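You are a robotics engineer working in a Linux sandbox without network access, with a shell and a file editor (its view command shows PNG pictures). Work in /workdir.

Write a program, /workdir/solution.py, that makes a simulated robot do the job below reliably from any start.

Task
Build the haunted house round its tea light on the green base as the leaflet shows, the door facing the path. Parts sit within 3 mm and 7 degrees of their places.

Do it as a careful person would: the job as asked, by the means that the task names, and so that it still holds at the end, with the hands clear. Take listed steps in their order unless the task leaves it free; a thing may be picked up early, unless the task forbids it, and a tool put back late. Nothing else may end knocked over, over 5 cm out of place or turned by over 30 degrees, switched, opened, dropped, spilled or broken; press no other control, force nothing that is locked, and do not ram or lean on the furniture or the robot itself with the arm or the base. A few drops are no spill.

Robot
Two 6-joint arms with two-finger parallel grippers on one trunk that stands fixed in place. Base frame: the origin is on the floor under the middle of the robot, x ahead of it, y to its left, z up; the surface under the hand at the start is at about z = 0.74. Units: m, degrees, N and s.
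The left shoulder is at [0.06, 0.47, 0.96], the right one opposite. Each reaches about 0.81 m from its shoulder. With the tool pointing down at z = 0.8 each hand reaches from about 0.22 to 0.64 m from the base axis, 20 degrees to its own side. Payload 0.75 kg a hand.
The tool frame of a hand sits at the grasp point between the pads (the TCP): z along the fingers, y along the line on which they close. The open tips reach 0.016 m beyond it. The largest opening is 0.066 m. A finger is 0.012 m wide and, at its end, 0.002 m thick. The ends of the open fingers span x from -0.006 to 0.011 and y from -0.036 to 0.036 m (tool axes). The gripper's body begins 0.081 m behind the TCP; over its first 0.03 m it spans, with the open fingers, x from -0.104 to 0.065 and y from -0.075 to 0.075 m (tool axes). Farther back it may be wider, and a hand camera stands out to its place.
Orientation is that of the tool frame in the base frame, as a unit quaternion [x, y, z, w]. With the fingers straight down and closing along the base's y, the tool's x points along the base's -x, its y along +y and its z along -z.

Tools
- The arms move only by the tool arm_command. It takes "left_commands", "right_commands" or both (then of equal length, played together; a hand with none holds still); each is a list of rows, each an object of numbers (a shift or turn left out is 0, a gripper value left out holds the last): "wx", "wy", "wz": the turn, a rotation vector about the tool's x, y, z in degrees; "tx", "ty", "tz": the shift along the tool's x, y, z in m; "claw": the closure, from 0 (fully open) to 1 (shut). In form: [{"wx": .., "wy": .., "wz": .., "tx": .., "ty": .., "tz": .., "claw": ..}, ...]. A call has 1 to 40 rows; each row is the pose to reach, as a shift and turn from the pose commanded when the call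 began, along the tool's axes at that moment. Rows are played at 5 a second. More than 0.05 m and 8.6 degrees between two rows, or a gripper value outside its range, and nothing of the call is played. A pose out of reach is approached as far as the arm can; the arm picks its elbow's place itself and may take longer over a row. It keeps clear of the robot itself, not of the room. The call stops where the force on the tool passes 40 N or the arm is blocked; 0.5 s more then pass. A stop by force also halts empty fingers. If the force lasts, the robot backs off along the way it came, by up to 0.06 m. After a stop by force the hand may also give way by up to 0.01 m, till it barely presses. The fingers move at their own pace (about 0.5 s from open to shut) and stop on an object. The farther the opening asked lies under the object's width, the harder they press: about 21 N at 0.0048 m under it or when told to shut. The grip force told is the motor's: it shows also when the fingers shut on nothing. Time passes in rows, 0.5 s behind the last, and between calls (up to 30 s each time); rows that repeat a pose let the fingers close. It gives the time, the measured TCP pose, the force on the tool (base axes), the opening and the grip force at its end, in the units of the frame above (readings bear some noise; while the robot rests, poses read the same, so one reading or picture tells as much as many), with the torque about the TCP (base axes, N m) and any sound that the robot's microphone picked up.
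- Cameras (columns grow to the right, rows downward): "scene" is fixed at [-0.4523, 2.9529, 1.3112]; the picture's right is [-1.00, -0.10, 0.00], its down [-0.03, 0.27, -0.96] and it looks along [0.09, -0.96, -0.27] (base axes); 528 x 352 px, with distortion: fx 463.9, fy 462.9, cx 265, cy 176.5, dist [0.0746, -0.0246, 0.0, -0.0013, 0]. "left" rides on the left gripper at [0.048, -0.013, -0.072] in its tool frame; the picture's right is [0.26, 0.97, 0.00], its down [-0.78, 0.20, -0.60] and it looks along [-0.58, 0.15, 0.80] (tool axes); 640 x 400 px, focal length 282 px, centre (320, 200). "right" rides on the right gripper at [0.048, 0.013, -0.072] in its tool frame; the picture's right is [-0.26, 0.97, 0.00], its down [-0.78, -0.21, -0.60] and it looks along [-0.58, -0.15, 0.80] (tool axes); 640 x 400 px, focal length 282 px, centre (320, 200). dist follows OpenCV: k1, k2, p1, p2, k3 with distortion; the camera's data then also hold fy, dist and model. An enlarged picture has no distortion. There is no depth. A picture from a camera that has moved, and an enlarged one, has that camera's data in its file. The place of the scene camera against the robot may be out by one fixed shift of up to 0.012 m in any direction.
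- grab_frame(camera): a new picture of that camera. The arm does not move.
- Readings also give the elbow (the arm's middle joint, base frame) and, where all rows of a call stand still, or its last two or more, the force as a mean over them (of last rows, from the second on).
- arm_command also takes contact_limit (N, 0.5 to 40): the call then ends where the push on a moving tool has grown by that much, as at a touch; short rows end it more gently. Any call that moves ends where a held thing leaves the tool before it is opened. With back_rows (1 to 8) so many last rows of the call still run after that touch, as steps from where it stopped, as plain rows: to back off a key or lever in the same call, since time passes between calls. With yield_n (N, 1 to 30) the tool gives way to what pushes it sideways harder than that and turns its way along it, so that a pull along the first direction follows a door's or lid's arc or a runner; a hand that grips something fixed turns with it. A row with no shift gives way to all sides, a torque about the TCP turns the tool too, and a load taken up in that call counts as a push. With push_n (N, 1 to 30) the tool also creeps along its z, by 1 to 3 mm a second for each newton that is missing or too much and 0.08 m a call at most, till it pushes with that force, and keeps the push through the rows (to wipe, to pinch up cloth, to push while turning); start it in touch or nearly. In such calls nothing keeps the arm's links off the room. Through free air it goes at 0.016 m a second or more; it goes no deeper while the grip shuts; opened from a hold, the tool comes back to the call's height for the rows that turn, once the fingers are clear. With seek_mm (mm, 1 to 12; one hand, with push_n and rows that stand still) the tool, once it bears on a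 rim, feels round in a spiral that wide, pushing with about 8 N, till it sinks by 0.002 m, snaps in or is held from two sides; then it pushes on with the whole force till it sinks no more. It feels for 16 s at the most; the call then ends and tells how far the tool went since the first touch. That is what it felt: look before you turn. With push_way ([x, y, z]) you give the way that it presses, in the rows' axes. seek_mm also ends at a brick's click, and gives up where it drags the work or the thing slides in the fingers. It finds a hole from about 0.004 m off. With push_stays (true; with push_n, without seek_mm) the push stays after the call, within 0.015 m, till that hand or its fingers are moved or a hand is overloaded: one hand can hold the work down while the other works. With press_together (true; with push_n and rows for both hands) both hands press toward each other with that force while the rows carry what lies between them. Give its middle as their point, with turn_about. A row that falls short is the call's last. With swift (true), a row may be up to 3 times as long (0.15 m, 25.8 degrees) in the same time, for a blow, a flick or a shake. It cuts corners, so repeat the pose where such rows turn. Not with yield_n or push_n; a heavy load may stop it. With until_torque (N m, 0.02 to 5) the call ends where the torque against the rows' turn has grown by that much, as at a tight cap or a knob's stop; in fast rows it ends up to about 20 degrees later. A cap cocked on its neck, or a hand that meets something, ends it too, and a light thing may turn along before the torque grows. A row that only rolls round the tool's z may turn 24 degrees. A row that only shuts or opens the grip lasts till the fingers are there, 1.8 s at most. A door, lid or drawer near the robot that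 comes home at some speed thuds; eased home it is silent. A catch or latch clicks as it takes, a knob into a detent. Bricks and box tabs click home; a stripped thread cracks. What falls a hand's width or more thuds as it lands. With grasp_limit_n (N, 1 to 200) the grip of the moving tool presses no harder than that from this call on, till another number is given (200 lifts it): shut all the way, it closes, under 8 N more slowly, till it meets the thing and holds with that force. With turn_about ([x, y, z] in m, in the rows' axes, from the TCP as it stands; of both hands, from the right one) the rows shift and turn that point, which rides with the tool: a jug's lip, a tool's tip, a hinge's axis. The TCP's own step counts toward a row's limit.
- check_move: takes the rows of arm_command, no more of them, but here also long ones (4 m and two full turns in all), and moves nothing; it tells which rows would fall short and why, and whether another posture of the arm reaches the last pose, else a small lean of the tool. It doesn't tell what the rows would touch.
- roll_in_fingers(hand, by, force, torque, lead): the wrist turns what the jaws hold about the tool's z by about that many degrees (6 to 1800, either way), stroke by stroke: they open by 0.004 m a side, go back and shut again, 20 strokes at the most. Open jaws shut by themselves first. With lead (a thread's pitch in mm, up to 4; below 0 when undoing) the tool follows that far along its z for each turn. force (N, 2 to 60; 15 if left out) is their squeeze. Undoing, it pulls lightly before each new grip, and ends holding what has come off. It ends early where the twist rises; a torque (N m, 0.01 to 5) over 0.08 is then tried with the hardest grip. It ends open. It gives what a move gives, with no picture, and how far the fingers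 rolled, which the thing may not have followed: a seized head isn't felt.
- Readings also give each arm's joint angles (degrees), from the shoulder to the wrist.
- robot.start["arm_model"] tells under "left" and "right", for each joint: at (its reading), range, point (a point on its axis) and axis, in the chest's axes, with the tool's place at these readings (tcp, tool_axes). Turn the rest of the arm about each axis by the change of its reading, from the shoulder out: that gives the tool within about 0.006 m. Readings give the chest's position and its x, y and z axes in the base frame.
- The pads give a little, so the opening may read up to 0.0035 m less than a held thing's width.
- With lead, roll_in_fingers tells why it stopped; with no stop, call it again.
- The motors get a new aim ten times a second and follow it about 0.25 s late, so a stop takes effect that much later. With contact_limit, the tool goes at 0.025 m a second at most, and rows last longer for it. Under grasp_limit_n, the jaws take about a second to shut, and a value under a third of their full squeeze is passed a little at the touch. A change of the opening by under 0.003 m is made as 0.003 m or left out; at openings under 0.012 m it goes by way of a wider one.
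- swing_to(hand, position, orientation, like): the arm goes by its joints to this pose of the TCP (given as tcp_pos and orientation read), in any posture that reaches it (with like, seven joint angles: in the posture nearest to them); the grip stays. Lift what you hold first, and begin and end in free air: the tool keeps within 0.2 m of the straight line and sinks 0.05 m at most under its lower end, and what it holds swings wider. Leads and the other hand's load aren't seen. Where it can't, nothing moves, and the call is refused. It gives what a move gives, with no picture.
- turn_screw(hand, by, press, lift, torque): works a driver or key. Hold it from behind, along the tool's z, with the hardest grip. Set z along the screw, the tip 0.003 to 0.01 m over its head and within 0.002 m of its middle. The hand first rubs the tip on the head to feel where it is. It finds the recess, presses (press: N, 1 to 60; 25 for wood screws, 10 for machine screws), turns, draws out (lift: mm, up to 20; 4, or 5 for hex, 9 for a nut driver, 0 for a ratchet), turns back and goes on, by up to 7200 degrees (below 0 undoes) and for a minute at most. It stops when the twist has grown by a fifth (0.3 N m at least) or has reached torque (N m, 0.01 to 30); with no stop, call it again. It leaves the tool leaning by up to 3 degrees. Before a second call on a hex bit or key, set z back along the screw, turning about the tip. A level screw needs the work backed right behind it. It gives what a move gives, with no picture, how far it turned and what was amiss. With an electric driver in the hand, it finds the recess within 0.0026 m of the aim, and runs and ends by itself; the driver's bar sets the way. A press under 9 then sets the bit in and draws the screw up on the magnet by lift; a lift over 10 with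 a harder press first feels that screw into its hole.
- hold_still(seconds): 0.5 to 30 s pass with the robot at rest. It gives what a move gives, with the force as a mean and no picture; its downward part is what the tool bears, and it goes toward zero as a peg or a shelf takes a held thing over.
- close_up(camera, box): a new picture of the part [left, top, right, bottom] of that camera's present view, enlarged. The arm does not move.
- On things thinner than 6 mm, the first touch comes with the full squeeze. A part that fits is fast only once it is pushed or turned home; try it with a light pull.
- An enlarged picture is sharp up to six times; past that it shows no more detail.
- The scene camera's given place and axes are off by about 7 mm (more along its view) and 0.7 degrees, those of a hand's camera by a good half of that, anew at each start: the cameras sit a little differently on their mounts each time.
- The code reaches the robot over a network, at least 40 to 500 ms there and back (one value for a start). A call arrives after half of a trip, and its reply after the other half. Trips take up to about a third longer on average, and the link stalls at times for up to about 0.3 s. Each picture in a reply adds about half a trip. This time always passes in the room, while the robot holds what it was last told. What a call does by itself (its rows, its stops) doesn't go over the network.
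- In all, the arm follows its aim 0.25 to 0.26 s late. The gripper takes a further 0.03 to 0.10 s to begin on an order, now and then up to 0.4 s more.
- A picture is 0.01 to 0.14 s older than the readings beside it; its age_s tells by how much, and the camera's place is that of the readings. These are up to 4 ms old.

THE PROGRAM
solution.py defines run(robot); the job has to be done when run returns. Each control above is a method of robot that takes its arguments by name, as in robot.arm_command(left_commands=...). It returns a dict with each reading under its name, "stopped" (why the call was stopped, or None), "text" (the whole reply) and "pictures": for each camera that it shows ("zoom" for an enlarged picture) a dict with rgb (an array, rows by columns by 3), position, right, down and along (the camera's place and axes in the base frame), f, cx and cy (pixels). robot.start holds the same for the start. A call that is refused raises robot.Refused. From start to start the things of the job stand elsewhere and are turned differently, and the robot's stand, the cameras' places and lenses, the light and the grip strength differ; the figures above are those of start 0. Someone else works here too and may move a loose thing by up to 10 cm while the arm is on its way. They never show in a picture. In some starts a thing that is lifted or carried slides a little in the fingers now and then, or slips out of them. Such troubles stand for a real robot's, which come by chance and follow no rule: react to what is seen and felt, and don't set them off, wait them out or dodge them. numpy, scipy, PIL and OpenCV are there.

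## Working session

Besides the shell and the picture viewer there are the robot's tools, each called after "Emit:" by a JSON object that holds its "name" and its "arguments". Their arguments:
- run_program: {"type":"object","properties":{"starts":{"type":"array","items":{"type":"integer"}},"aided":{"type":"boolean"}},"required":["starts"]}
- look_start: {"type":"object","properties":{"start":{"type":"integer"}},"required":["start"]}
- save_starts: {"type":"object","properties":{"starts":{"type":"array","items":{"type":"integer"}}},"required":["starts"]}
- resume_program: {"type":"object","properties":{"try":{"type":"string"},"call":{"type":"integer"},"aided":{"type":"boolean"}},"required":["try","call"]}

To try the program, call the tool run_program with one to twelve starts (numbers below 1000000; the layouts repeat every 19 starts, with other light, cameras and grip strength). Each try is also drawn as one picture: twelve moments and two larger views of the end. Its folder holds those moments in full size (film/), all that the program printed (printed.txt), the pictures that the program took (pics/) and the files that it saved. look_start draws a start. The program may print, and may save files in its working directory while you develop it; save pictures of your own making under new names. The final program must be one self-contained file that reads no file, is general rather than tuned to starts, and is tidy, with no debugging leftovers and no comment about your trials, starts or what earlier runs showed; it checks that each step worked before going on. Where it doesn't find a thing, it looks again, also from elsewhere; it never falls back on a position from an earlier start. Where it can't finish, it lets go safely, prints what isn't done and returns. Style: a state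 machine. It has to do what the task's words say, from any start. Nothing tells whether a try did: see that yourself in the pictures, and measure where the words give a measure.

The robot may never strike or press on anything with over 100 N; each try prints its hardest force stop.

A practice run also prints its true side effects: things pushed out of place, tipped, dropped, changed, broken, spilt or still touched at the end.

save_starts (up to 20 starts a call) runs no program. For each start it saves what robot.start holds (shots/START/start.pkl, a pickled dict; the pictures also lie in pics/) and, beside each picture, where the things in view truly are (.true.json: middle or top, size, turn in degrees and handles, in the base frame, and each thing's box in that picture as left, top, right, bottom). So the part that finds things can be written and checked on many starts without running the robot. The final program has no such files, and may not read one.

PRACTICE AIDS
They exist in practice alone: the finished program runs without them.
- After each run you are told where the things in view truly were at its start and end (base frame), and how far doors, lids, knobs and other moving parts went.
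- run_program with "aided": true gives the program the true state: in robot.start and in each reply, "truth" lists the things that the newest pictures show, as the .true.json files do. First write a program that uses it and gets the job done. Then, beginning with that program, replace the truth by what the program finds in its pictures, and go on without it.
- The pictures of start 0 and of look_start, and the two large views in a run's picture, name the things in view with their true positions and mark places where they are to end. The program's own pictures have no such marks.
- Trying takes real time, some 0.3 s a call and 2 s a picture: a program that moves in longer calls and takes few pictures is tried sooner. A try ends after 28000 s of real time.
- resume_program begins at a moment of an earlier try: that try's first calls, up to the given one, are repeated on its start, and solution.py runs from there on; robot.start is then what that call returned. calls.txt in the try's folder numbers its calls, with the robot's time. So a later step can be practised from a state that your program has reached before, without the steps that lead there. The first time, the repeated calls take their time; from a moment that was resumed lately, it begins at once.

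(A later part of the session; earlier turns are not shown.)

Emit:
{"name": "run_program", "arguments": {"starts": [167,168,169,170,171,172,173,174,175,176,177,178]}}

```text
start 167: the program ran to its end; ended at 1962 s after 954 calls; force stops 0; side effects: none; picture: runs/036_start167/film.png
truly, at the start (base frame, m): graveyard base middle [0.392, 0.081, 0.749], turned -175.0 degrees; battery tea light middle [0.359, 0.414, 0.758], turned -58.0 degrees; window wall middle [0.397, 0.275, 0.776], turned -78.0 degrees; window wall middle [0.366, 0.269, 0.776], turned -78.0 degrees; window wall middle [0.335, 0.262, 0.776], turned -78.0 degrees; door wall middle [0.303, 0.256, 0.776], turned -78.0 degrees; grooved corner post middle [0.38, -0.086, 0.782], turned -86.0 degrees; grooved corner post middle [0.383, -0.13, 0.782], turned -86.0 degrees; grooved corner post middle [0.387, -0.174, 0.782], turned -86.0 degrees; grooved corner post middle [0.39, -0.218, 0.782], turned -86.0 degrees; upper storey middle [0.574, 0.215, 0.768], turned 14.0 degrees; slate roof middle [0.562, 0.366, 0.758], turned 69.0 degrees; chimney middle [0.469, -0.09, 0.756], turned 2.0 degrees; chimney middle [0.324, -0.351, 0.756], turned -10.0 degrees; roof bat middle [0.33, -0.197, 0.775], turned -86.0 degrees; gravestone middle [0.265, -0.106, 0.766], turned -86.0 degrees
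truly, at the end (base frame, m): graveyard base middle [0.36, 0.056, 0.749], turned -160.0 degrees; window wall middle [0.333, 0.025, 0.786], turned -70.0 degrees; window wall middle [0.379, 0.003, 0.786], turned -160.0 degrees; window wall middle [0.401, 0.05, 0.786], turned 110.0 degrees; door wall middle [0.355, 0.071, 0.786], turned -160.0 degrees; grooved corner post middle [0.388, 0.083, 0.782], turned 21.0 degrees; grooved corner post middle [0.346, -0.009, 0.782], turned -160.0 degrees; grooved corner post middle [0.413, 0.016, 0.782], turned 20.0 degrees; grooved corner post middle [0.321, 0.059, 0.782], turned 20.0 degrees; upper storey middle [0.368, 0.038, 0.842], turned 20.0 degrees; slate roof middle [0.368, 0.038, 0.882], turned 20.0 degrees; chimney middle [0.344, 0.028, 0.906], turned 20.0 degrees; roof bat middle [0.369, 0.038, 0.921], turned 20.0 degrees; gravestone middle [0.267, -0.043, 0.744], turned 167.0 degrees; dead tree middle [0.242, -0.031, 0.744], turned -13.0 degrees; earring box middle [0.337, -0.475, 0.748], turned -84.0 degrees
Setback: the post did not go in
Setback: the window wall did not go in
Setback: the window wall did not go in
Setback: the window wall did not go in
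Setback: the window wall did not go in
Setback: the window wall did not go in
Setback: the window wall did not go in
Setback: the window wall did not go in
Setback: the window wall did not go in
Setback: the window wall did not go in
Setback: the window wall did not go in
Setback: the window wall did not go in
Setback: the door wall did not go in
Setback: stopped in row 7 (left hand): the held thing left the tool; the commanded pose is now the measured one
Setback: stopped in row 7 (left hand): the held thing left the tool; the commanded pose is now the measured one
Setback: the upper storey has moved
Setback: the chimney did not go in
test drop bat [470 -111 775]
Setback: dropped
test drop gravestone [271 -71 798]
Setback: dropped
Setback: stopped in row 15 (right hand): the held thing left the tool; the commanded pose is now the measured one
test drop tree [292 63 878]
Setback: dropped
Not done: tree, gravestone.

start 168: the program ran to its end; ended at 1628 s after 777 calls; force stops 0; side effects: none; picture: runs/036_start168/film.png
truly, at the start (base frame, m): graveyard base middle [0.472, 0.153, 0.749], turned 104.0 degrees; battery tea light middle [0.379, 0.493, 0.758], turned -127.0 degrees; window wall middle [0.389, 0.335, 0.776], turned -86.0 degrees; window wall middle [0.357, 0.333, 0.776], turned -86.0 degrees; window wall middle [0.325, 0.331, 0.776], turned -86.0 degrees; door wall middle [0.293, 0.328, 0.776], turned -86.0 degrees; grooved corner post middle [0.481, -0.002, 0.782], turned -83.0 degrees; grooved corner post middle [0.486, -0.046, 0.782], turned -83.0 degrees; grooved corner post middle [0.492, -0.089, 0.782], turned -83.0 degrees; grooved corner post middle [0.498, -0.133, 0.782], turned -83.0 degrees; upper storey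 middle [0.63, 0.402, 0.768], turned 143.0 degrees; slate roof middle [0.473, 0.33, 0.758], turned -92.0 degrees; chimney middle [0.375, -0.217, 0.756], turned 37.0 degrees; chimney middle [0.607, 0.0, 0.756], turned -93.0 degrees; roof bat middle [0.437, -0.114, 0.775], turned -83.0 degrees; gravestone middle [0.367, -0.027, 0.766], turned -83.0 degrees
truly, at the end (base frame, m): graveyard base middle [0.347, 0.133, 0.749], turned 59.0 degrees; battery tea light middle [0.33, 0.143, 0.772], turned 175.0 degrees; window wall middle [0.311, 0.113, 0.786], turned 149.0 degrees; window wall middle [0.348, 0.174, 0.786], turned -31.0 degrees; door wall middle [0.36, 0.125, 0.786], turned 59.0 degrees; grooved corner post middle [0.342, 0.094, 0.782], turned -121.0 degrees; grooved corner post middle [0.379, 0.156, 0.782], turned -121.0 degrees; grooved corner post middle [0.28, 0.131, 0.782], turned -31.0 degrees; upper storey middle [0.33, 0.143, 0.842], turned 59.0 degrees; slate roof middle [0.331, 0.143, 0.882], turned -121.0 degrees; chimney middle [0.344, 0.166, 0.906], turned -31.0 degrees; chimney middle [0.317, 0.121, 0.906], turned 149.0 degrees; roof bat middle [0.331, 0.143, 0.921], turned -121.0 degrees; gravestone middle [0.422, 0.16, 0.766], turned -121.0 degrees; dead tree middle [0.355, 0.05, 0.778], turned 60.0 degrees; earring box middle [0.337, -0.375, 0.748], turned -84.0 degrees
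test drop bat [539 30 794]
Setback: dropped
test drop gravestone [445 133 811]
Setback: dropped
test drop tree [401 8 790]
Setback: dropped
The house is built.

start 169: the program ran to its end; ended at 1514 s after 787 calls; force stops 0; side effects: none; picture: runs/036_start169/film.png
truly, at the start (base frame, m): graveyard base middle [0.568, -0.011, 0.749], turned -180.0 degrees; battery tea light middle [0.356, -0.036, 0.758], turned 93.0 degrees; window wall middle [0.425, 0.215, 0.776], turned -112.0 degrees; window wall middle [0.396, 0.226, 0.776], turned -112.0 degrees; window wall middle [0.366, 0.238, 0.776], turned -112.0 degrees; door wall middle [0.336, 0.25, 0.776], turned -112.0 degrees; grooved corner post middle [0.5, -0.182, 0.782], turned -102.0 degrees; grooved corner post middle [0.491, -0.225, 0.782], turned -102.0 degrees; grooved corner post middle [0.482, -0.268, 0.782], turned -102.0 degrees; grooved corner post middle [0.473, -0.311, 0.782], turned -102.0 degrees; upper storey middle [0.604, 0.177, 0.768], turned 40.0 degrees; slate roof middle [0.537, 0.322, 0.758], turned -62.0 degrees; chimney middle [0.572, -0.328, 0.756], turned 176.0 degrees; chimney middle [0.7, -0.266, 0.756], turned -27.0 degrees; roof bat middle [0.422, -0.274, 0.775], turned -102.0 degrees; gravestone middle [0.384, -0.169, 0.766], turned -102.0 degrees
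truly, at the end (base frame, m): graveyard base middle [0.345, 0.001, 0.749], turned -92.0 degrees; window wall middle [0.364, -0.036, 0.786], turned 179.0 degrees; door wall middle [0.329, 0.0, 0.786], turned 88.0 degrees; grooved corner post middle [0.4, -0.037, 0.782], turned -92.0 degrees; grooved corner post middle [0.33, 0.037, 0.782], turned -2.0 degrees; grooved corner post middle [0.328, -0.035, 0.782], turned -92.0 degrees; upper storey middle [0.366, -0.001, 0.842], turned 88.0 degrees; slate roof middle [0.366, -0.002, 0.882], turned 88.0 degrees; chimney middle [0.367, 0.024, 0.906], turned 178.0 degrees; chimney middle [0.366, -0.028, 0.906], turned -2.0 degrees; roof bat middle [0.366, -0.002, 0.921], turned 88.0 degrees; gravestone middle [0.293, -0.06, 0.766], turned -92.0 degrees; dead tree middle [0.297, 0.068, 0.778], turned -91.0 degrees; earring box middle [0.387, -0.525, 0.748], turned -84.0 degrees; wall holder middle [0.38, 0.233, 0.747], turned -111.0 degrees; post holder middle [0.426, -0.236, 0.747], turned -102.0 degrees
test drop bat [498 -123 776]
Setback: dropped
test drop tree [266 -99 786]
Setback: dropped
test drop gravestone [305 -72 854]
Setback: dropped
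Setback: the gravestone did not go in
The house is built.

start 170: the program ran to its end; ended at 1309 s after 723 calls; force stops 0; side effects: none; picture: runs/036_start170/film.png
truly, at the start (base frame, m): graveyard base middle [0.384, 0.027, 0.749], turned -87.0 degrees; battery tea light middle [0.226, 0.386, 0.758], turned -132.0 degrees; window wall middle [0.375, 0.28, 0.776], turned -71.0 degrees; window wall middle [0.345, 0.27, 0.776], turned -71.0 degrees; window wall middle [0.315, 0.26, 0.776], turned -71.0 degrees; door wall middle [0.284, 0.25, 0.776], turned -71.0 degrees; grooved corner post middle [0.402, -0.151, 0.782], turned -103.0 degrees; grooved corner post middle [0.392, -0.193, 0.782], turned -103.0 degrees; grooved corner post middle [0.382, -0.236, 0.782], turned -103.0 degrees; grooved corner post middle [0.371, -0.279, 0.782], turned -103.0 degrees; upper storey middle [0.539, 0.335, 0.768], turned 40.0 degrees; slate roof middle [0.398, 0.403, 0.758], turned 54.0 degrees; chimney middle [0.241, -0.017, 0.756], turned 73.0 degrees; chimney middle [0.513, -0.016, 0.756], turned -176.0 degrees; roof bat middle [0.321, -0.24, 0.775], turned -103.0 degrees; gravestone middle [0.287, -0.134, 0.766], turned -103.0 degrees
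truly, at the end (base frame, m): graveyard base middle [0.385, 0.027, 0.749], turned -87.0 degrees; battery tea light middle [0.405, 0.027, 0.772], turned -65.0 degrees; door wall middle [0.369, 0.026, 0.786], turned 93.0 degrees; grooved corner post middle [0.439, 0.066, 0.782], turned 3.0 degrees; grooved corner post middle [0.367, 0.062, 0.782], turned -177.0 degrees; grooved corner post middle [0.371, -0.01, 0.782], turned -87.0 degrees; upper storey middle [0.406, 0.029, 0.842], turned -87.0 degrees; slate roof middle [0.406, 0.029, 0.882], turned 93.0 degrees; chimney middle [0.407, 0.003, 0.906], turned 2.0 degrees; chimney middle [0.405, 0.055, 0.906], turned -177.0 degrees; roof bat middle [0.405, 0.029, 0.921], turned -87.0 degrees; gravestone middle [0.338, -0.037, 0.766], turned 93.0 degrees; dead tree middle [0.331, 0.091, 0.778], turned -87.0 degrees; earring box middle [0.287, -0.475, 0.748], turned -84.0 degrees; wall holder middle [0.33, 0.264, 0.747], turned -71.0 degrees; candle tin middle [0.392, -0.475, 0.748], turned -100.0 degrees
Setback: the post did not go in
test drop bat [488 -22 894]
Setback: dropped
test drop tree [338 -120 786]
Setback: dropped
test drop gravestone [294 -126 793]
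Setback: dropped
The house is built.

start 171: the program ran to its end; ended at 1618 s after 764 calls; force stops 0; side effects: none; picture: runs/036_start171/film.png
truly, at the start (base frame, m): graveyard base middle [0.544, -0.031, 0.749], turned -17.0 degrees; battery tea light middle [0.339, 0.034, 0.758], turned -8.0 degrees; window wall middle [0.452, 0.202, 0.776], turned -103.0 degrees; window wall middle [0.421, 0.209, 0.776], turned -103.0 degrees; window wall middle [0.39, 0.216, 0.776], turned -103.0 degrees; door wall middle [0.359, 0.223, 0.776], turned -103.0 degrees; grooved corner post middle [0.506, -0.182, 0.782], turned -90.0 degrees; grooved corner post middle [0.506, -0.226, 0.782], turned -90.0 degrees; grooved corner post middle [0.506, -0.27, 0.782], turned -90.0 degrees; grooved corner post middle [0.506, -0.314, 0.782], turned -90.0 degrees; upper storey middle [0.563, 0.179, 0.768], turned -67.0 degrees; slate roof middle [0.36, 0.329, 0.758], turned -146.0 degrees; chimney middle [0.636, -0.189, 0.756], turned -147.0 degrees; chimney middle [0.309, -0.324, 0.756], turned 71.0 degrees; roof bat middle [0.448, -0.288, 0.775], turned -90.0 degrees; gravestone middle [0.39, -0.192, 0.766], turned -90.0 degrees
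truly, at the end (base frame, m): graveyard base middle [0.38, 0.0, 0.749], turned -2.0 degrees; battery tea light middle [0.381, 0.02, 0.772], turned -56.0 degrees; window wall middle [0.382, 0.056, 0.786], turned -1.0 degrees; window wall middle [0.346, 0.022, 0.786], turned 88.0 degrees; door wall middle [0.38, -0.016, 0.786], turned -2.0 degrees; grooved corner post middle [0.346, 0.058, 0.782], turned -92.0 degrees; grooved corner post middle [0.344, -0.015, 0.782], turned -2.0 degrees; grooved corner post middle [0.419, 0.055, 0.782], turned 88.0 degrees; grooved corner post middle [0.416, -0.017, 0.782], turned 178.0 degrees; upper storey middle [0.382, 0.02, 0.842], turned -2.0 degrees; slate roof middle [0.382, 0.02, 0.882], turned -2.0 degrees; chimney middle [0.408, 0.019, 0.906], turned -92.0 degrees; chimney middle [0.356, 0.02, 0.906], turned -2.0 degrees; roof bat middle [0.382, 0.019, 0.921], turned 178.0 degrees; gravestone middle [0.441, -0.052, 0.766], turned -2.0 degrees; dead tree middle [0.312, -0.047, 0.778], turned -2.0 degrees
test drop bat [372 -111 816]
Setback: dropped
test drop gravestone [407 -158 799]
Setback: dropped
Setback: the gravestone did not go in
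test drop tree [431 -171 800]
Setback: dropped
The house is built.

start 172: the program ran to its end; ended at 1443 s after 709 calls; force stops 0; side effects: none; picture: runs/036_start172/film.png
truly, at the start (base frame, m): graveyard base middle [0.49, 0.078, 0.749], turned -167.0 degrees; battery tea light middle [0.364, 0.418, 0.758], turned 179.0 degrees; window wall middle [0.43, 0.278, 0.776], turned -75.0 degrees; window wall middle [0.399, 0.269, 0.776], turned -75.0 degrees; window wall middle [0.368, 0.261, 0.776], turned -75.0 degrees; door wall middle [0.337, 0.253, 0.776], turned -75.0 degrees; grooved corner post middle [0.536, -0.076, 0.782], turned -78.0 degrees; grooved corner post middle [0.545, -0.119, 0.782], turned -78.0 degrees; grooved corner post middle [0.554, -0.162, 0.782], turned -78.0 degrees; grooved corner post middle [0.563, -0.205, 0.782], turned -78.0 degrees; upper storey middle [0.601, 0.258, 0.768], turned -171.0 degrees; slate roof middle [0.469, 0.378, 0.758], turned 20.0 degrees; chimney middle [0.661, -0.087, 0.756], turned -118.0 degrees; roof bat middle [0.501, -0.192, 0.775], turned -78.0 degrees; gravestone middle [0.424, -0.111, 0.766], turned -78.0 degrees; dead tree middle [0.483, -0.108, 0.778], turned -78.0 degrees
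truly, at the end (base frame, m): graveyard base middle [0.358, 0.046, 0.749], turned -93.0 degrees; window wall middle [0.379, 0.08, 0.786], turned -4.0 degrees; window wall middle [0.376, 0.008, 0.786], turned 177.0 degrees; door wall middle [0.342, 0.046, 0.786], turned -92.0 degrees; grooved corner post middle [0.416, 0.079, 0.782], turned -3.0 degrees; grooved corner post middle [0.343, 0.083, 0.782], turned -3.0 degrees; grooved corner post middle [0.34, 0.01, 0.782], turned -3.0 degrees; grooved corner post middle [0.412, 0.006, 0.782], turned -3.0 degrees; upper storey middle [0.378, 0.044, 0.842], turned 87.0 degrees; slate roof middle [0.377, 0.044, 0.882], turned -93.0 degrees; chimney middle [0.378, 0.07, 0.906], turned 178.0 degrees; chimney middle [0.376, 0.018, 0.906], turned 178.0 degrees; roof bat middle [0.377, 0.045, 0.921], turned -92.0 degrees; gravestone middle [0.304, -0.014, 0.766], turned -93.0 degrees; dead tree middle [0.311, 0.115, 0.778], turned -93.0 degrees; earring box middle [0.387, -0.425, 0.748], turned -84.0 degrees
test drop bat [481 0 845]
Setback: dropped
test drop tree [323 108 856]
Setback: dropped
test drop gravestone [327 -77 819]
Setback: dropped
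The house is built.

start 173: the program ran to its end; ended at 1349 s after 743 calls; force stops 0; side effects: none; picture: runs/036_start173/film.png
truly, at the start (base frame, m): graveyard base middle [0.463, 0.103, 0.749], turned -68.0 degrees; battery tea light middle [0.262, 0.412, 0.758], turned 38.0 degrees; window wall middle [0.321, 0.282, 0.776], turned -90.0 degrees; window wall middle [0.289, 0.282, 0.776], turned -90.0 degrees; window wall middle [0.257, 0.282, 0.776], turned -90.0 degrees; door wall middle [0.225, 0.282, 0.776], turned -90.0 degrees; grooved corner post middle [0.565, -0.07, 0.782], turned -99.0 degrees; grooved corner post middle [0.559, -0.113, 0.782], turned -99.0 degrees; grooved corner post middle [0.552, -0.157, 0.782], turned -99.0 degrees; grooved corner post middle [0.546, -0.2, 0.782], turned -99.0 degrees; upper storey middle [0.505, 0.329, 0.768], turned -10.0 degrees; slate roof middle [0.381, 0.406, 0.758], turned 154.0 degrees; chimney middle [0.471, -0.292, 0.756], turned 77.0 degrees; chimney middle [0.281, 0.158, 0.756], turned 59.0 degrees; roof bat middle [0.492, -0.166, 0.775], turned -99.0 degrees; gravestone middle [0.449, -0.063, 0.766], turned -99.0 degrees
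truly, at the end (base frame, m): graveyard base middle [0.326, 0.038, 0.749], turned -53.0 degrees; battery tea light middle [0.342, 0.05, 0.772], turned 108.0 degrees; window wall middle [0.364, 0.021, 0.786], turned 38.0 degrees; window wall middle [0.32, 0.079, 0.786], turned -143.0 degrees; door wall middle [0.313, 0.028, 0.786], turned 127.0 degrees; grooved corner post middle [0.336, -0.001, 0.782], turned -53.0 degrees; grooved corner post middle [0.392, 0.043, 0.782], turned -143.0 degrees; grooved corner post middle [0.291, 0.057, 0.782], turned -52.0 degrees; upper storey middle [0.342, 0.05, 0.842], turned -53.0 degrees; slate roof middle [0.342, 0.05, 0.882], turned 127.0 degrees; chimney middle [0.327, 0.071, 0.906], turned 37.0 degrees; chimney middle [0.358, 0.03, 0.906], turned 127.0 degrees; roof bat middle [0.342, 0.051, 0.921], turned -53.0 degrees; gravestone middle [0.324, -0.042, 0.766], turned 126.0 degrees; dead tree middle [0.246, 0.061, 0.778], turned -53.0 degrees; earring box middle [0.287, -0.425, 0.748], turned -84.0 degrees
Setback: the post did not go in
test drop bat [376 -67 820]
Setback: dropped
test drop tree [399 -110 801]
Setback: dropped
test drop gravestone [343 -55 835]
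Setback: dropped
The house is built.

start 174: the program ran to its end; ended at 1464 s after 729 calls; force stops 0; side effects: none; picture: runs/036_start174/film.png
truly, at the start (base frame, m): graveyard base middle [0.329, 0.127, 0.749], turned 114.0 degrees; battery tea light middle [0.372, 0.426, 0.758], turned 29.0 degrees; window wall middle [0.385, 0.33, 0.776], turned -75.0 degrees; window wall middle [0.354, 0.322, 0.776], turned -75.0 degrees; window wall middle [0.323, 0.314, 0.776], turned -75.0 degrees; door wall middle [0.292, 0.306, 0.776], turned -75.0 degrees; grooved corner post middle [0.502, -0.065, 0.782], turned -95.0 degrees; grooved corner post middle [0.499, -0.109, 0.782], turned -95.0 degrees; grooved corner post middle [0.495, -0.152, 0.782], turned -95.0 degrees; grooved corner post middle [0.492, -0.196, 0.782], turned -95.0 degrees; upper storey middle [0.535, 0.275, 0.768], turned 172.0 degrees; slate roof middle [0.582, 0.423, 0.758], turned -11.0 degrees; chimney middle [0.286, -0.175, 0.756], turned -170.0 degrees; roof bat middle [0.436, -0.166, 0.775], turned -95.0 degrees; gravestone middle [0.386, -0.066, 0.766], turned -95.0 degrees; dead tree middle [0.443, -0.081, 0.778], turned -95.0 degrees
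truly, at the end (base frame, m): graveyard base middle [0.302, 0.064, 0.749], turned 99.0 degrees; window wall middle [0.247, 0.056, 0.786], turned 98.0 degrees; window wall middle [0.288, 0.025, 0.786], turned -172.0 degrees; window wall middle [0.277, 0.096, 0.786], turned -171.0 degrees; door wall middle [0.318, 0.066, 0.786], turned -81.0 degrees; grooved corner post middle [0.313, 0.102, 0.782], turned -81.0 degrees; grooved corner post middle [0.252, 0.02, 0.782], turned 99.0 degrees; grooved corner post middle [0.323, 0.031, 0.782], turned -82.0 degrees; upper storey middle [0.282, 0.061, 0.842], turned 98.0 degrees; slate roof middle [0.282, 0.062, 0.882], turned -82.0 degrees; chimney middle [0.279, 0.088, 0.906], turned -82.0 degrees; chimney middle [0.286, 0.036, 0.906], turned 8.0 degrees; roof bat middle [0.282, 0.062, 0.921], turned -82.0 degrees; gravestone middle [0.342, 0.132, 0.766], turned 99.0 degrees; dead tree middle [0.361, 0.005, 0.778], turned 99.0 degrees; earring box middle [0.287, -0.375, 0.748], turned -84.0 degrees
Setback: the base was not gripped well
test drop bat [430 -164 801]
Setback: dropped
test drop gravestone [431 56 795]
Setback: dropped
test drop tree [403 -33 803]
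Setback: dropped
The house is built.

start 175: the program ran to its end; ended at 1895 s after 922 calls; force stops 0; side effects: none; picture: runs/036_start175/film.png
truly, at the start (base frame, m): graveyard base middle [0.53, 0.162, 0.749], turned -5.0 degrees; battery tea light middle [0.345, 0.138, 0.758], turned -157.0 degrees; window wall middle [0.494, 0.328, 0.776], turned -98.0 degrees; window wall middle [0.462, 0.333, 0.776], turned -98.0 degrees; window wall middle [0.43, 0.338, 0.776], turned -98.0 degrees; door wall middle [0.399, 0.343, 0.776], turned -98.0 degrees; grooved corner post middle [0.479, -0.036, 0.782], turned -65.0 degrees; grooved corner post middle [0.498, -0.076, 0.782], turned -65.0 degrees; grooved corner post middle [0.517, -0.116, 0.782], turned -65.0 degrees; grooved corner post middle [0.535, -0.156, 0.782], turned -65.0 degrees; upper storey middle [0.641, 0.451, 0.768], turned 108.0 degrees; slate roof middle [0.333, 0.444, 0.758], turned 9.0 degrees; chimney middle [0.401, -0.219, 0.747], turned 102.0 degrees; chimney middle [0.63, 0.054, 0.756], turned 72.0 degrees; roof bat middle [0.472, -0.157, 0.775], turned -65.0 degrees; gravestone middle [0.379, -0.095, 0.766], turned -65.0 degrees
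truly, at the end (base frame, m): graveyard base middle [0.388, 0.099, 0.749], turned -93.0 degrees; window wall middle [0.444, 0.096, 0.786], turned -93.0 degrees; window wall middle [0.406, 0.062, 0.786], turned -3.0 degrees; window wall middle [0.41, 0.134, 0.786], turned -3.0 degrees; door wall middle [0.372, 0.1, 0.786], turned -93.0 degrees; grooved corner post middle [0.374, 0.136, 0.782], turned -93.0 degrees; grooved corner post middle [0.446, 0.132, 0.782], turned -93.0 degrees; grooved corner post middle [0.441, 0.06, 0.782], turned -93.0 degrees; grooved corner post middle [0.37, 0.064, 0.782], turned -3.0 degrees; upper storey middle [0.407, 0.097, 0.842], turned 87.0 degrees; slate roof middle [0.407, 0.097, 0.882], turned 87.0 degrees; chimney middle [0.405, 0.072, 0.906], turned -93.0 degrees; chimney middle [0.408, 0.124, 0.906], turned 87.0 degrees; roof bat middle [0.406, 0.097, 0.921], turned -94.0 degrees; gravestone middle [0.406, -0.021, 0.744], turned -125.0 degrees; dead tree middle [0.342, 0.169, 0.778], turned -93.0 degrees
Setback: the base was not gripped well
Setback: the base is not where it was
Setback: stopped in row 6 (left hand): the held thing left the tool; the commanded pose is now the measured one
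test drop bat [522 3 769]
Setback: dropped
test drop tree [488 156 835]
Setback: dropped
Setback: the tree did not go in
Setback: the gravestone was not gripped well
test drop gravestone [376 -1 841]
Setback: dropped
Not done: gravestone.

start 176: the program ran to its end; ended at 1250 s after 701 calls; force stops 0; side effects: none; picture: runs/036_start176/film.png
truly, at the start (base frame, m): graveyard base middle [0.406, -0.031, 0.749], turned -6.0 degrees; battery tea light middle [0.672, 0.31, 0.758], turned 13.0 degrees; window wall middle [0.456, 0.173, 0.776], turned -93.0 degrees; window wall middle [0.424, 0.175, 0.776], turned -93.0 degrees; window wall middle [0.392, 0.176, 0.776], turned -93.0 degrees; door wall middle [0.36, 0.178, 0.776], turned -93.0 degrees; grooved corner post middle [0.484, -0.175, 0.782], turned -76.0 degrees; grooved corner post middle [0.495, -0.218, 0.782], turned -76.0 degrees; grooved corner post middle [0.505, -0.261, 0.782], turned -76.0 degrees; grooved corner post middle [0.516, -0.303, 0.782], turned -76.0 degrees; upper storey middle [0.586, 0.188, 0.768], turned -36.0 degrees; slate roof middle [0.359, 0.316, 0.758], turned -51.0 degrees; chimney middle [0.596, -0.147, 0.756], turned -165.0 degrees; chimney middle [0.642, -0.278, 0.756], turned -92.0 degrees; roof bat middle [0.454, -0.292, 0.775], turned -76.0 degrees; gravestone middle [0.374, -0.214, 0.766], turned -76.0 degrees
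truly, at the end (base frame, m): graveyard base middle [0.381, -0.035, 0.749], turned -7.0 degrees; window wall middle [0.347, -0.011, 0.786], turned -97.0 degrees; window wall middle [0.387, 0.02, 0.786], turned -7.0 degrees; door wall middle [0.378, -0.051, 0.786], turned -7.0 degrees; grooved corner post middle [0.424, 0.016, 0.782], turned 83.0 degrees; grooved corner post middle [0.415, -0.055, 0.782], turned -7.0 degrees; grooved corner post middle [0.351, 0.024, 0.782], turned -5.0 degrees; grooved corner post middle [0.343, -0.047, 0.782], turned -7.0 degrees; upper storey middle [0.383, -0.015, 0.842], turned -7.0 degrees; slate roof middle [0.383, -0.015, 0.882], turned 173.0 degrees; chimney middle [0.408, -0.018, 0.906], turned -97.0 degrees; chimney middle [0.357, -0.012, 0.906], turned -6.0 degrees; roof bat middle [0.383, -0.015, 0.921], turned 173.0 degrees; gravestone middle [0.437, -0.092, 0.766], turned -7.0 degrees; dead tree middle [0.309, -0.078, 0.778], turned -6.0 degrees; earring box middle [0.387, -0.525, 0.748], turned -84.0 degrees
test drop bat [390 -20 953]
Setback: dropped
test drop gravestone [399 -149 798]
Setback: dropped
test drop tree [436 -202 801]
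Setback: dropped
The house is built.

start 177: the program ran to its end; ended at 1571 s after 700 calls; force stops 0; side effects: none; picture: runs/036_start177/film.png
truly, at the start (base frame, m): graveyard base middle [0.397, 0.055, 0.749], turned 106.0 degrees; battery tea light middle [0.288, 0.225, 0.758], turned -159.0 degrees; window wall middle [0.486, 0.264, 0.776], turned -92.0 degrees; window wall middle [0.454, 0.265, 0.776], turned -92.0 degrees; window wall middle [0.422, 0.266, 0.776], turned -92.0 degrees; door wall middle [0.39, 0.267, 0.776], turned -92.0 degrees; grooved corner post middle [0.436, -0.15, 0.782], turned -99.0 degrees; grooved corner post middle [0.43, -0.193, 0.782], turned -99.0 degrees; grooved corner post middle [0.423, -0.237, 0.782], turned -99.0 degrees; grooved corner post middle [0.416, -0.28, 0.782], turned -99.0 degrees; upper storey middle [0.637, 0.224, 0.768], turned -113.0 degrees; slate roof middle [0.508, 0.394, 0.758], turned 171.0 degrees; chimney middle [0.513, -0.368, 0.756], turned -125.0 degrees; roof bat middle [0.363, -0.246, 0.775], turned -99.0 degrees; gravestone middle [0.32, -0.143, 0.766], turned -99.0 degrees; dead tree middle [0.376, -0.161, 0.778], turned -99.0 degrees
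truly, at the end (base frame, m): graveyard base middle [0.375, -0.001, 0.749], turned 3.0 degrees; window wall middle [0.339, 0.018, 0.786], turned 93.0 degrees; door wall middle [0.377, -0.017, 0.786], turned 2.0 degrees; grooved corner post middle [0.412, -0.016, 0.782], turned 3.0 degrees; grooved corner post middle [0.34, -0.019, 0.782], turned 3.0 degrees; grooved corner post middle [0.337, 0.053, 0.782], turned 3.0 degrees; upper storey middle [0.375, 0.019, 0.842], turned -177.0 degrees; slate roof middle [0.376, 0.019, 0.882], turned 3.0 degrees; chimney middle [0.35, 0.018, 0.906], turned -177.0 degrees; roof bat middle [0.376, 0.019, 0.921], turned -177.0 degrees; gravestone middle [0.363, -0.141, 0.767], turned 65.0 degrees; dead tree middle [0.379, -0.162, 0.778], turned -99.0 degrees; earring box middle [0.337, -0.475, 0.748], turned -84.0 degrees; post holder middle [0.369, -0.206, 0.747], turned -99.0 degrees; candle tin middle [0.442, -0.475, 0.748], turned -100.0 degrees; wall holder middle [0.438, 0.266, 0.747], turned -92.0 degrees
test drop bat [332 -108 833]
Setback: dropped
test drop gravestone [369 -121 832]
Setback: dropped
Not done: tree, gravestone.

start 178: the program ran to its end; ended at 1318 s after 745 calls; force stops 0; side effects: none; picture: runs/036_start178/film.png
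truly, at the start (base frame, m): graveyard base middle [0.386, 0.136, 0.749], turned -92.0 degrees; battery tea light middle [0.312, 0.451, 0.758], turned -95.0 degrees; window wall middle [0.408, 0.36, 0.776], turned -87.0 degrees; window wall middle [0.376, 0.358, 0.776], turned -87.0 degrees; window wall middle [0.344, 0.356, 0.776], turned -87.0 degrees; door wall middle [0.312, 0.355, 0.776], turned -87.0 degrees; grooved corner post middle [0.548, -0.037, 0.782], turned -107.0 degrees; grooved corner post middle [0.535, -0.079, 0.782], turned -107.0 degrees; grooved corner post middle [0.522, -0.121, 0.782], turned -107.0 degrees; grooved corner post middle [0.51, -0.163, 0.782], turned -107.0 degrees; upper storey middle [0.526, 0.332, 0.768], turned -113.0 degrees; slate roof middle [0.435, 0.452, 0.758], turned 177.0 degrees; chimney middle [0.417, -0.253, 0.756], turned -9.0 degrees; roof bat middle [0.462, -0.122, 0.775], turned -107.0 degrees; gravestone middle [0.433, -0.014, 0.766], turned -107.0 degrees; dead tree middle [0.486, -0.04, 0.778], turned -107.0 degrees
truly, at the end (base frame, m): graveyard base middle [0.343, 0.138, 0.749], turned -107.0 degrees; window wall middle [0.396, 0.121, 0.786], turned -107.0 degrees; window wall middle [0.352, 0.097, 0.786], turned -16.0 degrees; grooved corner post middle [0.386, 0.087, 0.782], turned -107.0 degrees; grooved corner post middle [0.407, 0.156, 0.782], turned -17.0 degrees; grooved corner post middle [0.317, 0.108, 0.782], turned -17.0 degrees; upper storey middle [0.362, 0.132, 0.842], turned 73.0 degrees; slate roof middle [0.362, 0.132, 0.882], turned -107.0 degrees; chimney middle [0.354, 0.107, 0.906], turned -107.0 degrees; chimney middle [0.369, 0.157, 0.906], turned -17.0 degrees; roof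 bat middle [0.362, 0.132, 0.921], turned -107.0 degrees; gravestone middle [0.277, 0.093, 0.766], turned 73.0 degrees; dead tree middle [0.314, 0.216, 0.778], turned -107.0 degrees; earring box middle [0.337, -0.375, 0.748], turned -84.0 degrees; wall holder middle [0.362, 0.356, 0.747], turned -86.0 degrees; candle tin middle [0.442, -0.375, 0.748], turned -100.0 degrees
Setback: the base was not gripped well
test drop bat [438 112 918]
Setback: dropped
Setback: the bat did not go in
test drop tree [411 258 795]
Setback: dropped
test drop gravestone [329 12 780]
Setback: dropped
The house is built.
```

```bash
cd /workdir; grep -n "approach\|SETBACK\|lower\|feel" runs/036_start167/trace.txt | cut -c1-260 | sed -n 1,60p
```

```text
48:  51 == approach t=158 cpu=102 base left cost 0.00 tilt 0 w 55+5 at [392.4 83.1 740.0] -174 to [360.0 60.0 740.0]
60:  67 == approach t=200 cpu=103 tea light left cost 0.27 tilt 0 w 37+11 at [357.6 416.4 740.7] 11 to [366.8 41.7 754.2]
71:  93    lower e4 left 0.5 n11 [0.7 0.5 7.6]0.8 [0.7 0.3 3.8]0.5 [-0.1 -1.0 2.2]1.2 [0.0 -1.2 2.3]0.6 [-0.2 -0.3 2.1]-1.0 [0.1 -0.4 2.1]0.2 [0.1 -0.3 2.0]0.9 [-0.7 0.6 -1.0]-0.1 [-0.0 -0.3 -1.4]-0.1 [-0.2 0.1 -3.0]1.6 [-0.3 0.2 -3.5]2.7
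79:  98 == approach t=242 cpu=108 post left cost 0.09 tilt 30 w 16+11 at [381.3 -84.4 743.3] -85 to [388.1 87.6 744.1]
90: 127    lower e10 left 1.8 n10 [-0.2 -0.6 9.0]1.6 [-0.5 -0.4 5.5]1.8 [-0.6 0.5 2.1]1.4 [-0.5 1.2 -1.0]0.7 [0.1 0.2 -1.7]1.8 [0.3 -0.1 -2.3]1.5 [-0.2 -0.1 -7.3]1.7 [0.0 -0.2 -7.9]4.9 [0.6 -0.6 -8.0]7.3 [1.6 -0.8 -8.2]10.7
98: 132 == approach t=308 cpu=117 post right cost 0.04 tilt 20 w 16+11 at [388.8 -171.9 744.0] -85 to [413.6 19.0 744.1]
109: 158    lower e10 left 0.3 n10 [-1.0 1.0 6.7]1.3 [0.6 0.1 4.7]1.4 [1.0 0.3 2.0]0.8 [0.8 -0.1 1.7]0.3 [0.7 -0.4 1.1]0.9 [-0.3 -0.8 -1.5]0.5 [0.3 -0.1 -2.2]-0.1 [0.4 0.1 -6.6]1.3 [0.5 -0.4 -9.0]2.1 [0.4 -0.3 -9.7]4.5
117: 163 == approach t=355 cpu=120 post right cost 0.04 tilt 20 w 16+11 at [392.8 -213.4 743.2] -85 to [321.4 61.6 744.3]
128: 188    lower e10 left 8.8 n9 [-0.9 0.3 7.1]-0.4 [-1.0 -0.0 4.4]0.9 [-1.0 -0.6 1.4]1.0 [-0.5 -0.2 1.5]0.7 [0.3 0.7 -0.5]1.0 [0.4 0.9 -0.7]0.1 [0.2 0.0 -0.8]-0.8 [0.6 1.3 -1.0]4.7 [1.9 2.2 -1.2]11.4
129: 189 SETBACK the post did not go in
135: 206    lower e10 left 9.3 n11 [-0.7 1.2 8.1]0.7 [-0.3 -0.6 2.9]0.4 [0.1 0.9 2.1]1.3 [0.0 0.9 1.6]-0.6 [-0.1 -0.9 1.4]0.0 [-0.4 -1.1 -0.4]0.8 [0.1 -0.1 -0.3]0.8 [0.2 0.7 -0.7]1.3 [0.6 0.8 -0.8]1.3 [0.5 0.7 -0.8]4.2 [1.5 2.0 -0.7]8.5
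137: 208    feel the right tool went since the first touch: [0.0019, 0.0007, -0.0089] stopped in row 2 (right hand): it sank and bears again, or is held from two sides; the commanded pose is now the measured one
156: 222 == approach t=436 cpu=129 post right cost 0.00 tilt 0 w 16+11 at [384.2 -126.6 743.5] -85 to [345.7 -6.5 744.0]
167: 246    lower e10 left 0.1 n8 [0.6 0.5 8.1]1.9 [0.1 -0.7 3.4]0.7 [0.6 0.4 1.9]0.8 [0.5 0.3 1.6]0.2 [0.5 -0.0 0.6]0.7 [-0.0 -0.2 -2.1]1.5 [-0.0 -0.2 -8.2]0.7 [0.4 0.3 -9.9]2.8
175: 251 == approach t=491 cpu=134 window wall left cost 0.13 tilt 20 w 5+11 at [365.2 271.1 744.2] -78 to [379.6 5.6 754.1]
186: 268    lower e66 left 65.4 n1 [-2.1 -1.3 -0.6]8.1
187: 269 SETBACK the window wall did not go in
193: 280    lower e66 left 0.3 n5 [-3.3 0.9 -5.8]1.1 [-0.6 0.7 -22.0]-0.3 [-0.2 0.3 -36.9]1.1 [0.5 -0.5 -53.0]2.5 [-0.0 0.8 -65.7]2.8
211: 289 == approach t=553 cpu=139 window wall left cost 0.01 tilt 10 w 5+11 at [334.2 263.5 744.7] -78 to [400.8 52.3 754.2]
222: 318    lower e66 left 0.4 n8 [-2.3 0.3 -3.0]2.4 [-0.7 -0.6 -11.8]1.6 [-1.0 1.5 -29.6]1.3 [0.4 -0.3 -45.2]1.6 [-0.6 0.8 -61.1]0.4 [0.4 -0.7 -64.7]3.2 [0.5 -1.1 -64.8]3.4 [-0.3 -0.5 -65.6]6.3
230: 323 == approach t=611 cpu=144 window wall left cost 0.00 tilt 0 w 5+11 at [393.8 279.6 744.0] -78 to [333.6 27.8 754.7]
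241: 343    lower e66 left 65.0 n2 [-3.0 1.9 -0.8]1.9 [-0.2 -0.7 -1.0]7.8
242: 344 SETBACK the window wall did not go in
248: 352    lower e66 left 66.0 n2 [-2.2 0.9 0.0]4.7 [-0.1 0.5 0.0]7.0
249: 353 SETBACK the window wall did not go in
255: 360    lower e66 left 66.1 n1 [-2.5 -0.5 0.1]8.3
256: 361 SETBACK the window wall did not go in
262: 368    lower e66 left 65.7 n1 [-3.4 -0.7 -0.3]8.8
263: 369 SETBACK the window wall did not go in
269: 376    lower e66 left 65.4 n1 [-2.9 1.1 -0.6]4.1
270: 377 SETBACK the window wall did not go in
276: 384    lower e66 left 66.4 n1 [-2.1 -1.8 0.4]10.2
277: 385 SETBACK the window wall did not go in
283: 397    lower e66 left 65.7 n6 [-2.4 0.2 -0.2]5.8 [-0.4 -0.9 -0.1]3.4 [0.4 -0.9 -0.0]4.5 [0.1 -0.3 0.1]2.7 [0.1 -0.0 -0.1]6.1 [0.3 -0.3 -0.3]7.1
284: 398 SETBACK the window wall did not go in
290: 406    lower e66 left 65.7 n2 [-2.4 1.1 -0.4]3.2 [-0.7 0.1 -0.3]7.3
291: 407 SETBACK the window wall did not go in
297: 415    lower e66 left 65.7 n2 [-2.9 0.3 -0.5]4.3 [-1.2 -0.8 -0.3]6.5
298: 416 SETBACK the window wall did not go in
304: 424    lower e66 left 66.5 n2 [-2.6 1.1 0.3]2.1 [-1.3 -0.5 0.5]8.4
305: 425 SETBACK the window wall did not go in
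311: 438    lower e66 left 0.8 n7 [-2.9 2.1 -2.8]0.3 [-1.8 1.9 -11.6]1.0 [0.1 -0.4 -28.0]1.1 [-0.6 0.3 -43.3]1.8 [-0.2 -0.4 -58.5]2.1 [0.0 -0.3 -65.0]7.5 [0.2 -0.4 -65.2]10.2
331: 447 == approach t=807 cpu=162 door wall left cost 0.00 tilt 0 w 5+11 at [297.8 258.9 744.6] -77 to [354.9 72.9 754.7]
342: 466    lower e66 left 65.9 n2 [-2.7 0.4 -0.1]3.2 [-0.2 0.2 -0.1]5.4
343: 467 SETBACK the door wall did not go in
349: 479    lower e66 left 0.7 n6 [-2.7 0.6 -1.1]2.0 [-0.6 0.9 -5.8]-0.7 [0.6 -0.6 -18.4]1.6 [-0.9 1.4 -34.6]1.2 [0.1 0.1 -51.1]1.5 [-0.4 0.6 -65.3]2.9
370: 487 == approach t=871 cpu=170 upper storey left cost 0.01 tilt 10 w 44+11 at [573.5 218.9 739.8] 14 to [367.9 39.6 813.9]
378: 502 SETBACK stopped in row 7 (left hand): the held thing left the tool; the commanded pose is now the measured one
403: 514 == approach t=913 cpu=178 upper storey left cost 0.01 tilt 10 w 44+11 at [563.5 225.0 740.2] 14 to [367.9 39.7 814.1]
411: 527 SETBACK stopped in row 7 (left hand): the held thing left the tool; the commanded pose is now the measured one
437: 542 == approach t=972 cpu=199 upper storey left cost 0.00 tilt 0 w 44+11 at [534.1 196.2 745.9] 17 to [367.8 38.9 814.1]
440: 545 SETBACK the upper storey has moved
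455: 549 == approach t=987 cpu=204 upper storey left cost 0.00 tilt 0 w 44+11 at [532.7 193.0 740.3] 17 to [368.1 39.5 814.1]
466: 571    lower e6 left 0.1 n6 [0.1 -0.5 7.3]1.1 [0.4 -0.5 5.0]0.8 [0.0 0.3 0.7]-0.8 [0.4 -0.3 0.6]0.5 [0.4 -0.1 -2.1]0.2 [0.3 -0.0 -5.9]7.6
474: 576 == approach t=1026 cpu=206 roof left cost 0.01 tilt 10 w 20+11 at [560.7 369.8 739.6] 70 to [368.2 40.3 864.3]
485: 598    lower e6 left 0.6 n8 [-0.1 -0.5 6.5]2.3 [0.3 -0.7 3.4]1.7 [0.2 -0.5 2.3]1.9 [0.1 -0.6 0.6]-1.1 [0.2 -0.7 0.5]0.7 [0.0 -0.6 0.3]1.1 [-0.9 1.2 -4.4]0.8 [-0.1 -0.2 -5.4]1.2
493: 603 == approach t=1064 cpu=209 chimney right cost 0.16 tilt 40 w 15+11 at [327.4 -348.7 739.9] 81 to [392.8 49.5 889.8]
504: 623    lower e10 left 10.2 n3 [1.0 -1.7 2.5]0.0 [1.0 -1.8 2.3]1.0 [2.3 0.6 0.2]5.4
505: 624 SETBACK the chimney did not go in
511: 635    lower e10 left 0.7 n5 [1.0 -1.2 2.0]0.9 [-0.1 -0.5 1.7]1.2 [-0.2 0.5 -1.0]2.2 [-0.3 0.3 -1.3]1.3 [-0.5 -0.0 -9.3]0.9
```

```bash
cd /workdir/tools; cat calls.py | head -30; cat t41.py | head -30; sed -n 230,242p ../runs/036_start167/trace.txt | cut -c1-200; python calls.py ../runs/036_start167 338 352 2>&1 | cut -c1-250
```

```text
from rp import *
d=sys.argv[1]; L=pickle.load(open(d+'/log.pkl','rb'))
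for i in range(int(sys.argv[2]),int(sys.argv[3])+1):
    n,k,r=L[i]
    if n in('arm_command','swing_to'):
        s=k.get('hand') or list(k)[0].split('_')[0]; rows=k.get(s+'_commands',[{}]); w=rows[-1]
        print(i,n[:3],s[0],len(rows),' '.join(f'{w.get(a,0)*m:.1f}' for a,m in zip(('tx','ty','tz','wx','wy','wz','claw'),(1e3,1e3,1e3,1,1,1,1))),'| t',r['time_s'],np.array(r[s+'_tcp_pos'])*1000,np.array(r[s+'_joint angles'])[[0,1,3,4,5,6]],'F',np.array(r[s+'_contact_force']),'w',r[s+'_width'],r[s+'_grip_force'],(r['stopped'] or '')[:40], ' '.join(l for l in r['text'].split('\n') if not re.match('(left|right|chest|time)',l))[:int(sys.argv[4]) if len(sys.argv)>4 else 0])
    else: print(i,n,k)
from fs import *
ims=[]
for a in sys.argv[1:]:
    run,n,call=map(int,a.split(':')); E,pics,cal=fdata(run,n); e=[e for e in E if e['call']==call][-1]
    b,things,P=fscene(e,pics); F=b.scout.fit(things,P,e['covs'],e['doubt']); print(a,e['caller'],[fs(f) for f in F])
    for k,p in enumerate(P):
        f=b.scout.fit(things,[p],e['covs'],4*MM); print('   alone',p.call,p.side,(p.q/DEG).round(),[fs(x) for x in f])
    ims+=draw(F,str(n))
sheet(ims,2)
 323 == approach t=611 cpu=144 window wall left cost 0.00 tilt 0 w 5+11 at [393.8 279.6 744.0] -78 to [333.6 27.8 754.7]
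 326    fit wall holder: s0.93 n305 d[-0.8 -2.4 0.9][0.2 0.5 0.3]
 326    refit wall holder True [344.5 269.1 740.9] -77.0 lean 0.6
 326 == grasp t=619 cpu=146
 331    homed [-2.16 0.83 -1.98] in 1
 335    homed [0.17 -0.33 -0.42] in 4
 336 == carry t=632 cpu=146 width 3.9
 338 == aim t=638 cpu=146 width 3.9
 340    fit window wall: s0.81 n237 d[-0.1 0.1 1.0][0.3 -0.1 -0.2]
 340    fit base: s0.92 n1167 d[0.3 0.2 0.7][0.0 -0.1 0.0]
 340 == insert t=638 cpu=147
 343    lower e66 left 65.0 n2 [-3.0 1.9 -0.8]1.9 [-0.2 -0.7 -1.0]7.8
 344 SETBACK the window wall did not go in
338 arm l 18 -233.2 -117.4 -50.4 1.1 1.0 -7.1 0.0 | t 638.1 [331.3  21.6 907.5] [ 58.5  38.5  61.2   0.9  81.8 -12.9] F [-2.1  6.1 -1.9] w 0.0039 22.3  
339 grab_frame {'camera': 'left'}
340 close_up {'camera': 'right', 'box': [187, 0, 420, 146]}
341 arm l 9 1.5 -0.4 21.2 0.4 0.4 -0.3 0.0 | t 641.9 [329.8  21.1 891.5] [ 58.5  39.4  62.8   1.2  79.6 -12.5] F [ 0.9 -0.1  0.5] w 0.0039 22.3  
342 arm l 2 -3.3 1.6 6.7 0.0 0.0 0.0 0.0 | t 642.9 [330.5  20.2 883.3] [ 58.5  40.4  62.5   1.2  79.2 -12.5] F [-4.1  4.8  1.9] w 0.0039 21.9  
343 arm l 1 0.9 3.6 5.2 0.0 0.0 0.0 0.0 | t 643.7 [332.8  18.3 883.1] [ 58.4  40.4  62.4   1.2  78.5 -12.7] F [-0.5 -0.1  7.8] w 0.0039 22.6  
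344 arm l 7 -1.1 -2.3 -50.0 0.0 -1.7 0.0 0.0 | t 645.8 [331.9  19.5 902.8] [ 58.3  40.4  58.8   1.5  83.6 -12.8] F [-0.1  0.8 -3.7] w 0.0039 21.9  
345 arm l 5 1.1 -1.4 0.6 0.6 1.3 -0.0 0.0 | t 647.5 [330.8  19.7 910.6] [ 58.3  40.3  57.5   1.9  85.5 -12.9] F [-1.6  2.8 -2.4] w 0.0039 22.0  
346 arm l 5 1.4 -1.7 2.6 -1.1 -1.6 0.0 0.0 | t 649.1 [331.2  21.5 902.3] [ 58.3  39.2  60.9   1.5  81.9 -12.8] F [ 3.5 -6.  -0.3] w 0.0039 22.1  
347 arm r 21 -87.7 174.4 81.4 41.1 44.1 -51.8 0.0 | t 654.1 [ 118.6 -118.6  991.4] [111.5   5.1 123.  -68.8  80.1  12.9] F [ 1.3 -2.2  0.1] w 0.0661 0.0  
348 grab_frame {'camera': 'left'}
349 close_up {'camera': 'right', 'box': [250, 49, 477, 191]}
350 arm l 11 1.9 0.3 35.6 0.3 0.7 0.0 0.0 | t 657.6 [330.6  20.8 886.1] [ 58.4  38.8  64.7   1.5  77.  -12.8] F [ 0.9 -1.3  1.5] w 0.0039 22.2  
351 arm l 1 -3.6 1.8 9.0 0.0 0.0 0.0 0.0 | t 658.5 [331.8  19.6 883.5] [ 58.4  39.2  64.7   1.5  76.5 -12.8] F [-2.   3.8  4.7] w 0.0039 22.3  
352 arm l 1 1.9 3.5 1.5 0.0 0.0 0.0 0.0 | t 659.3 [333.7  19.6 883.5] [ 58.2  39.2  64.6   1.5  76.2 -13.1] F [-1.2  0.6  7. ] w 0.0039 21.6  
```

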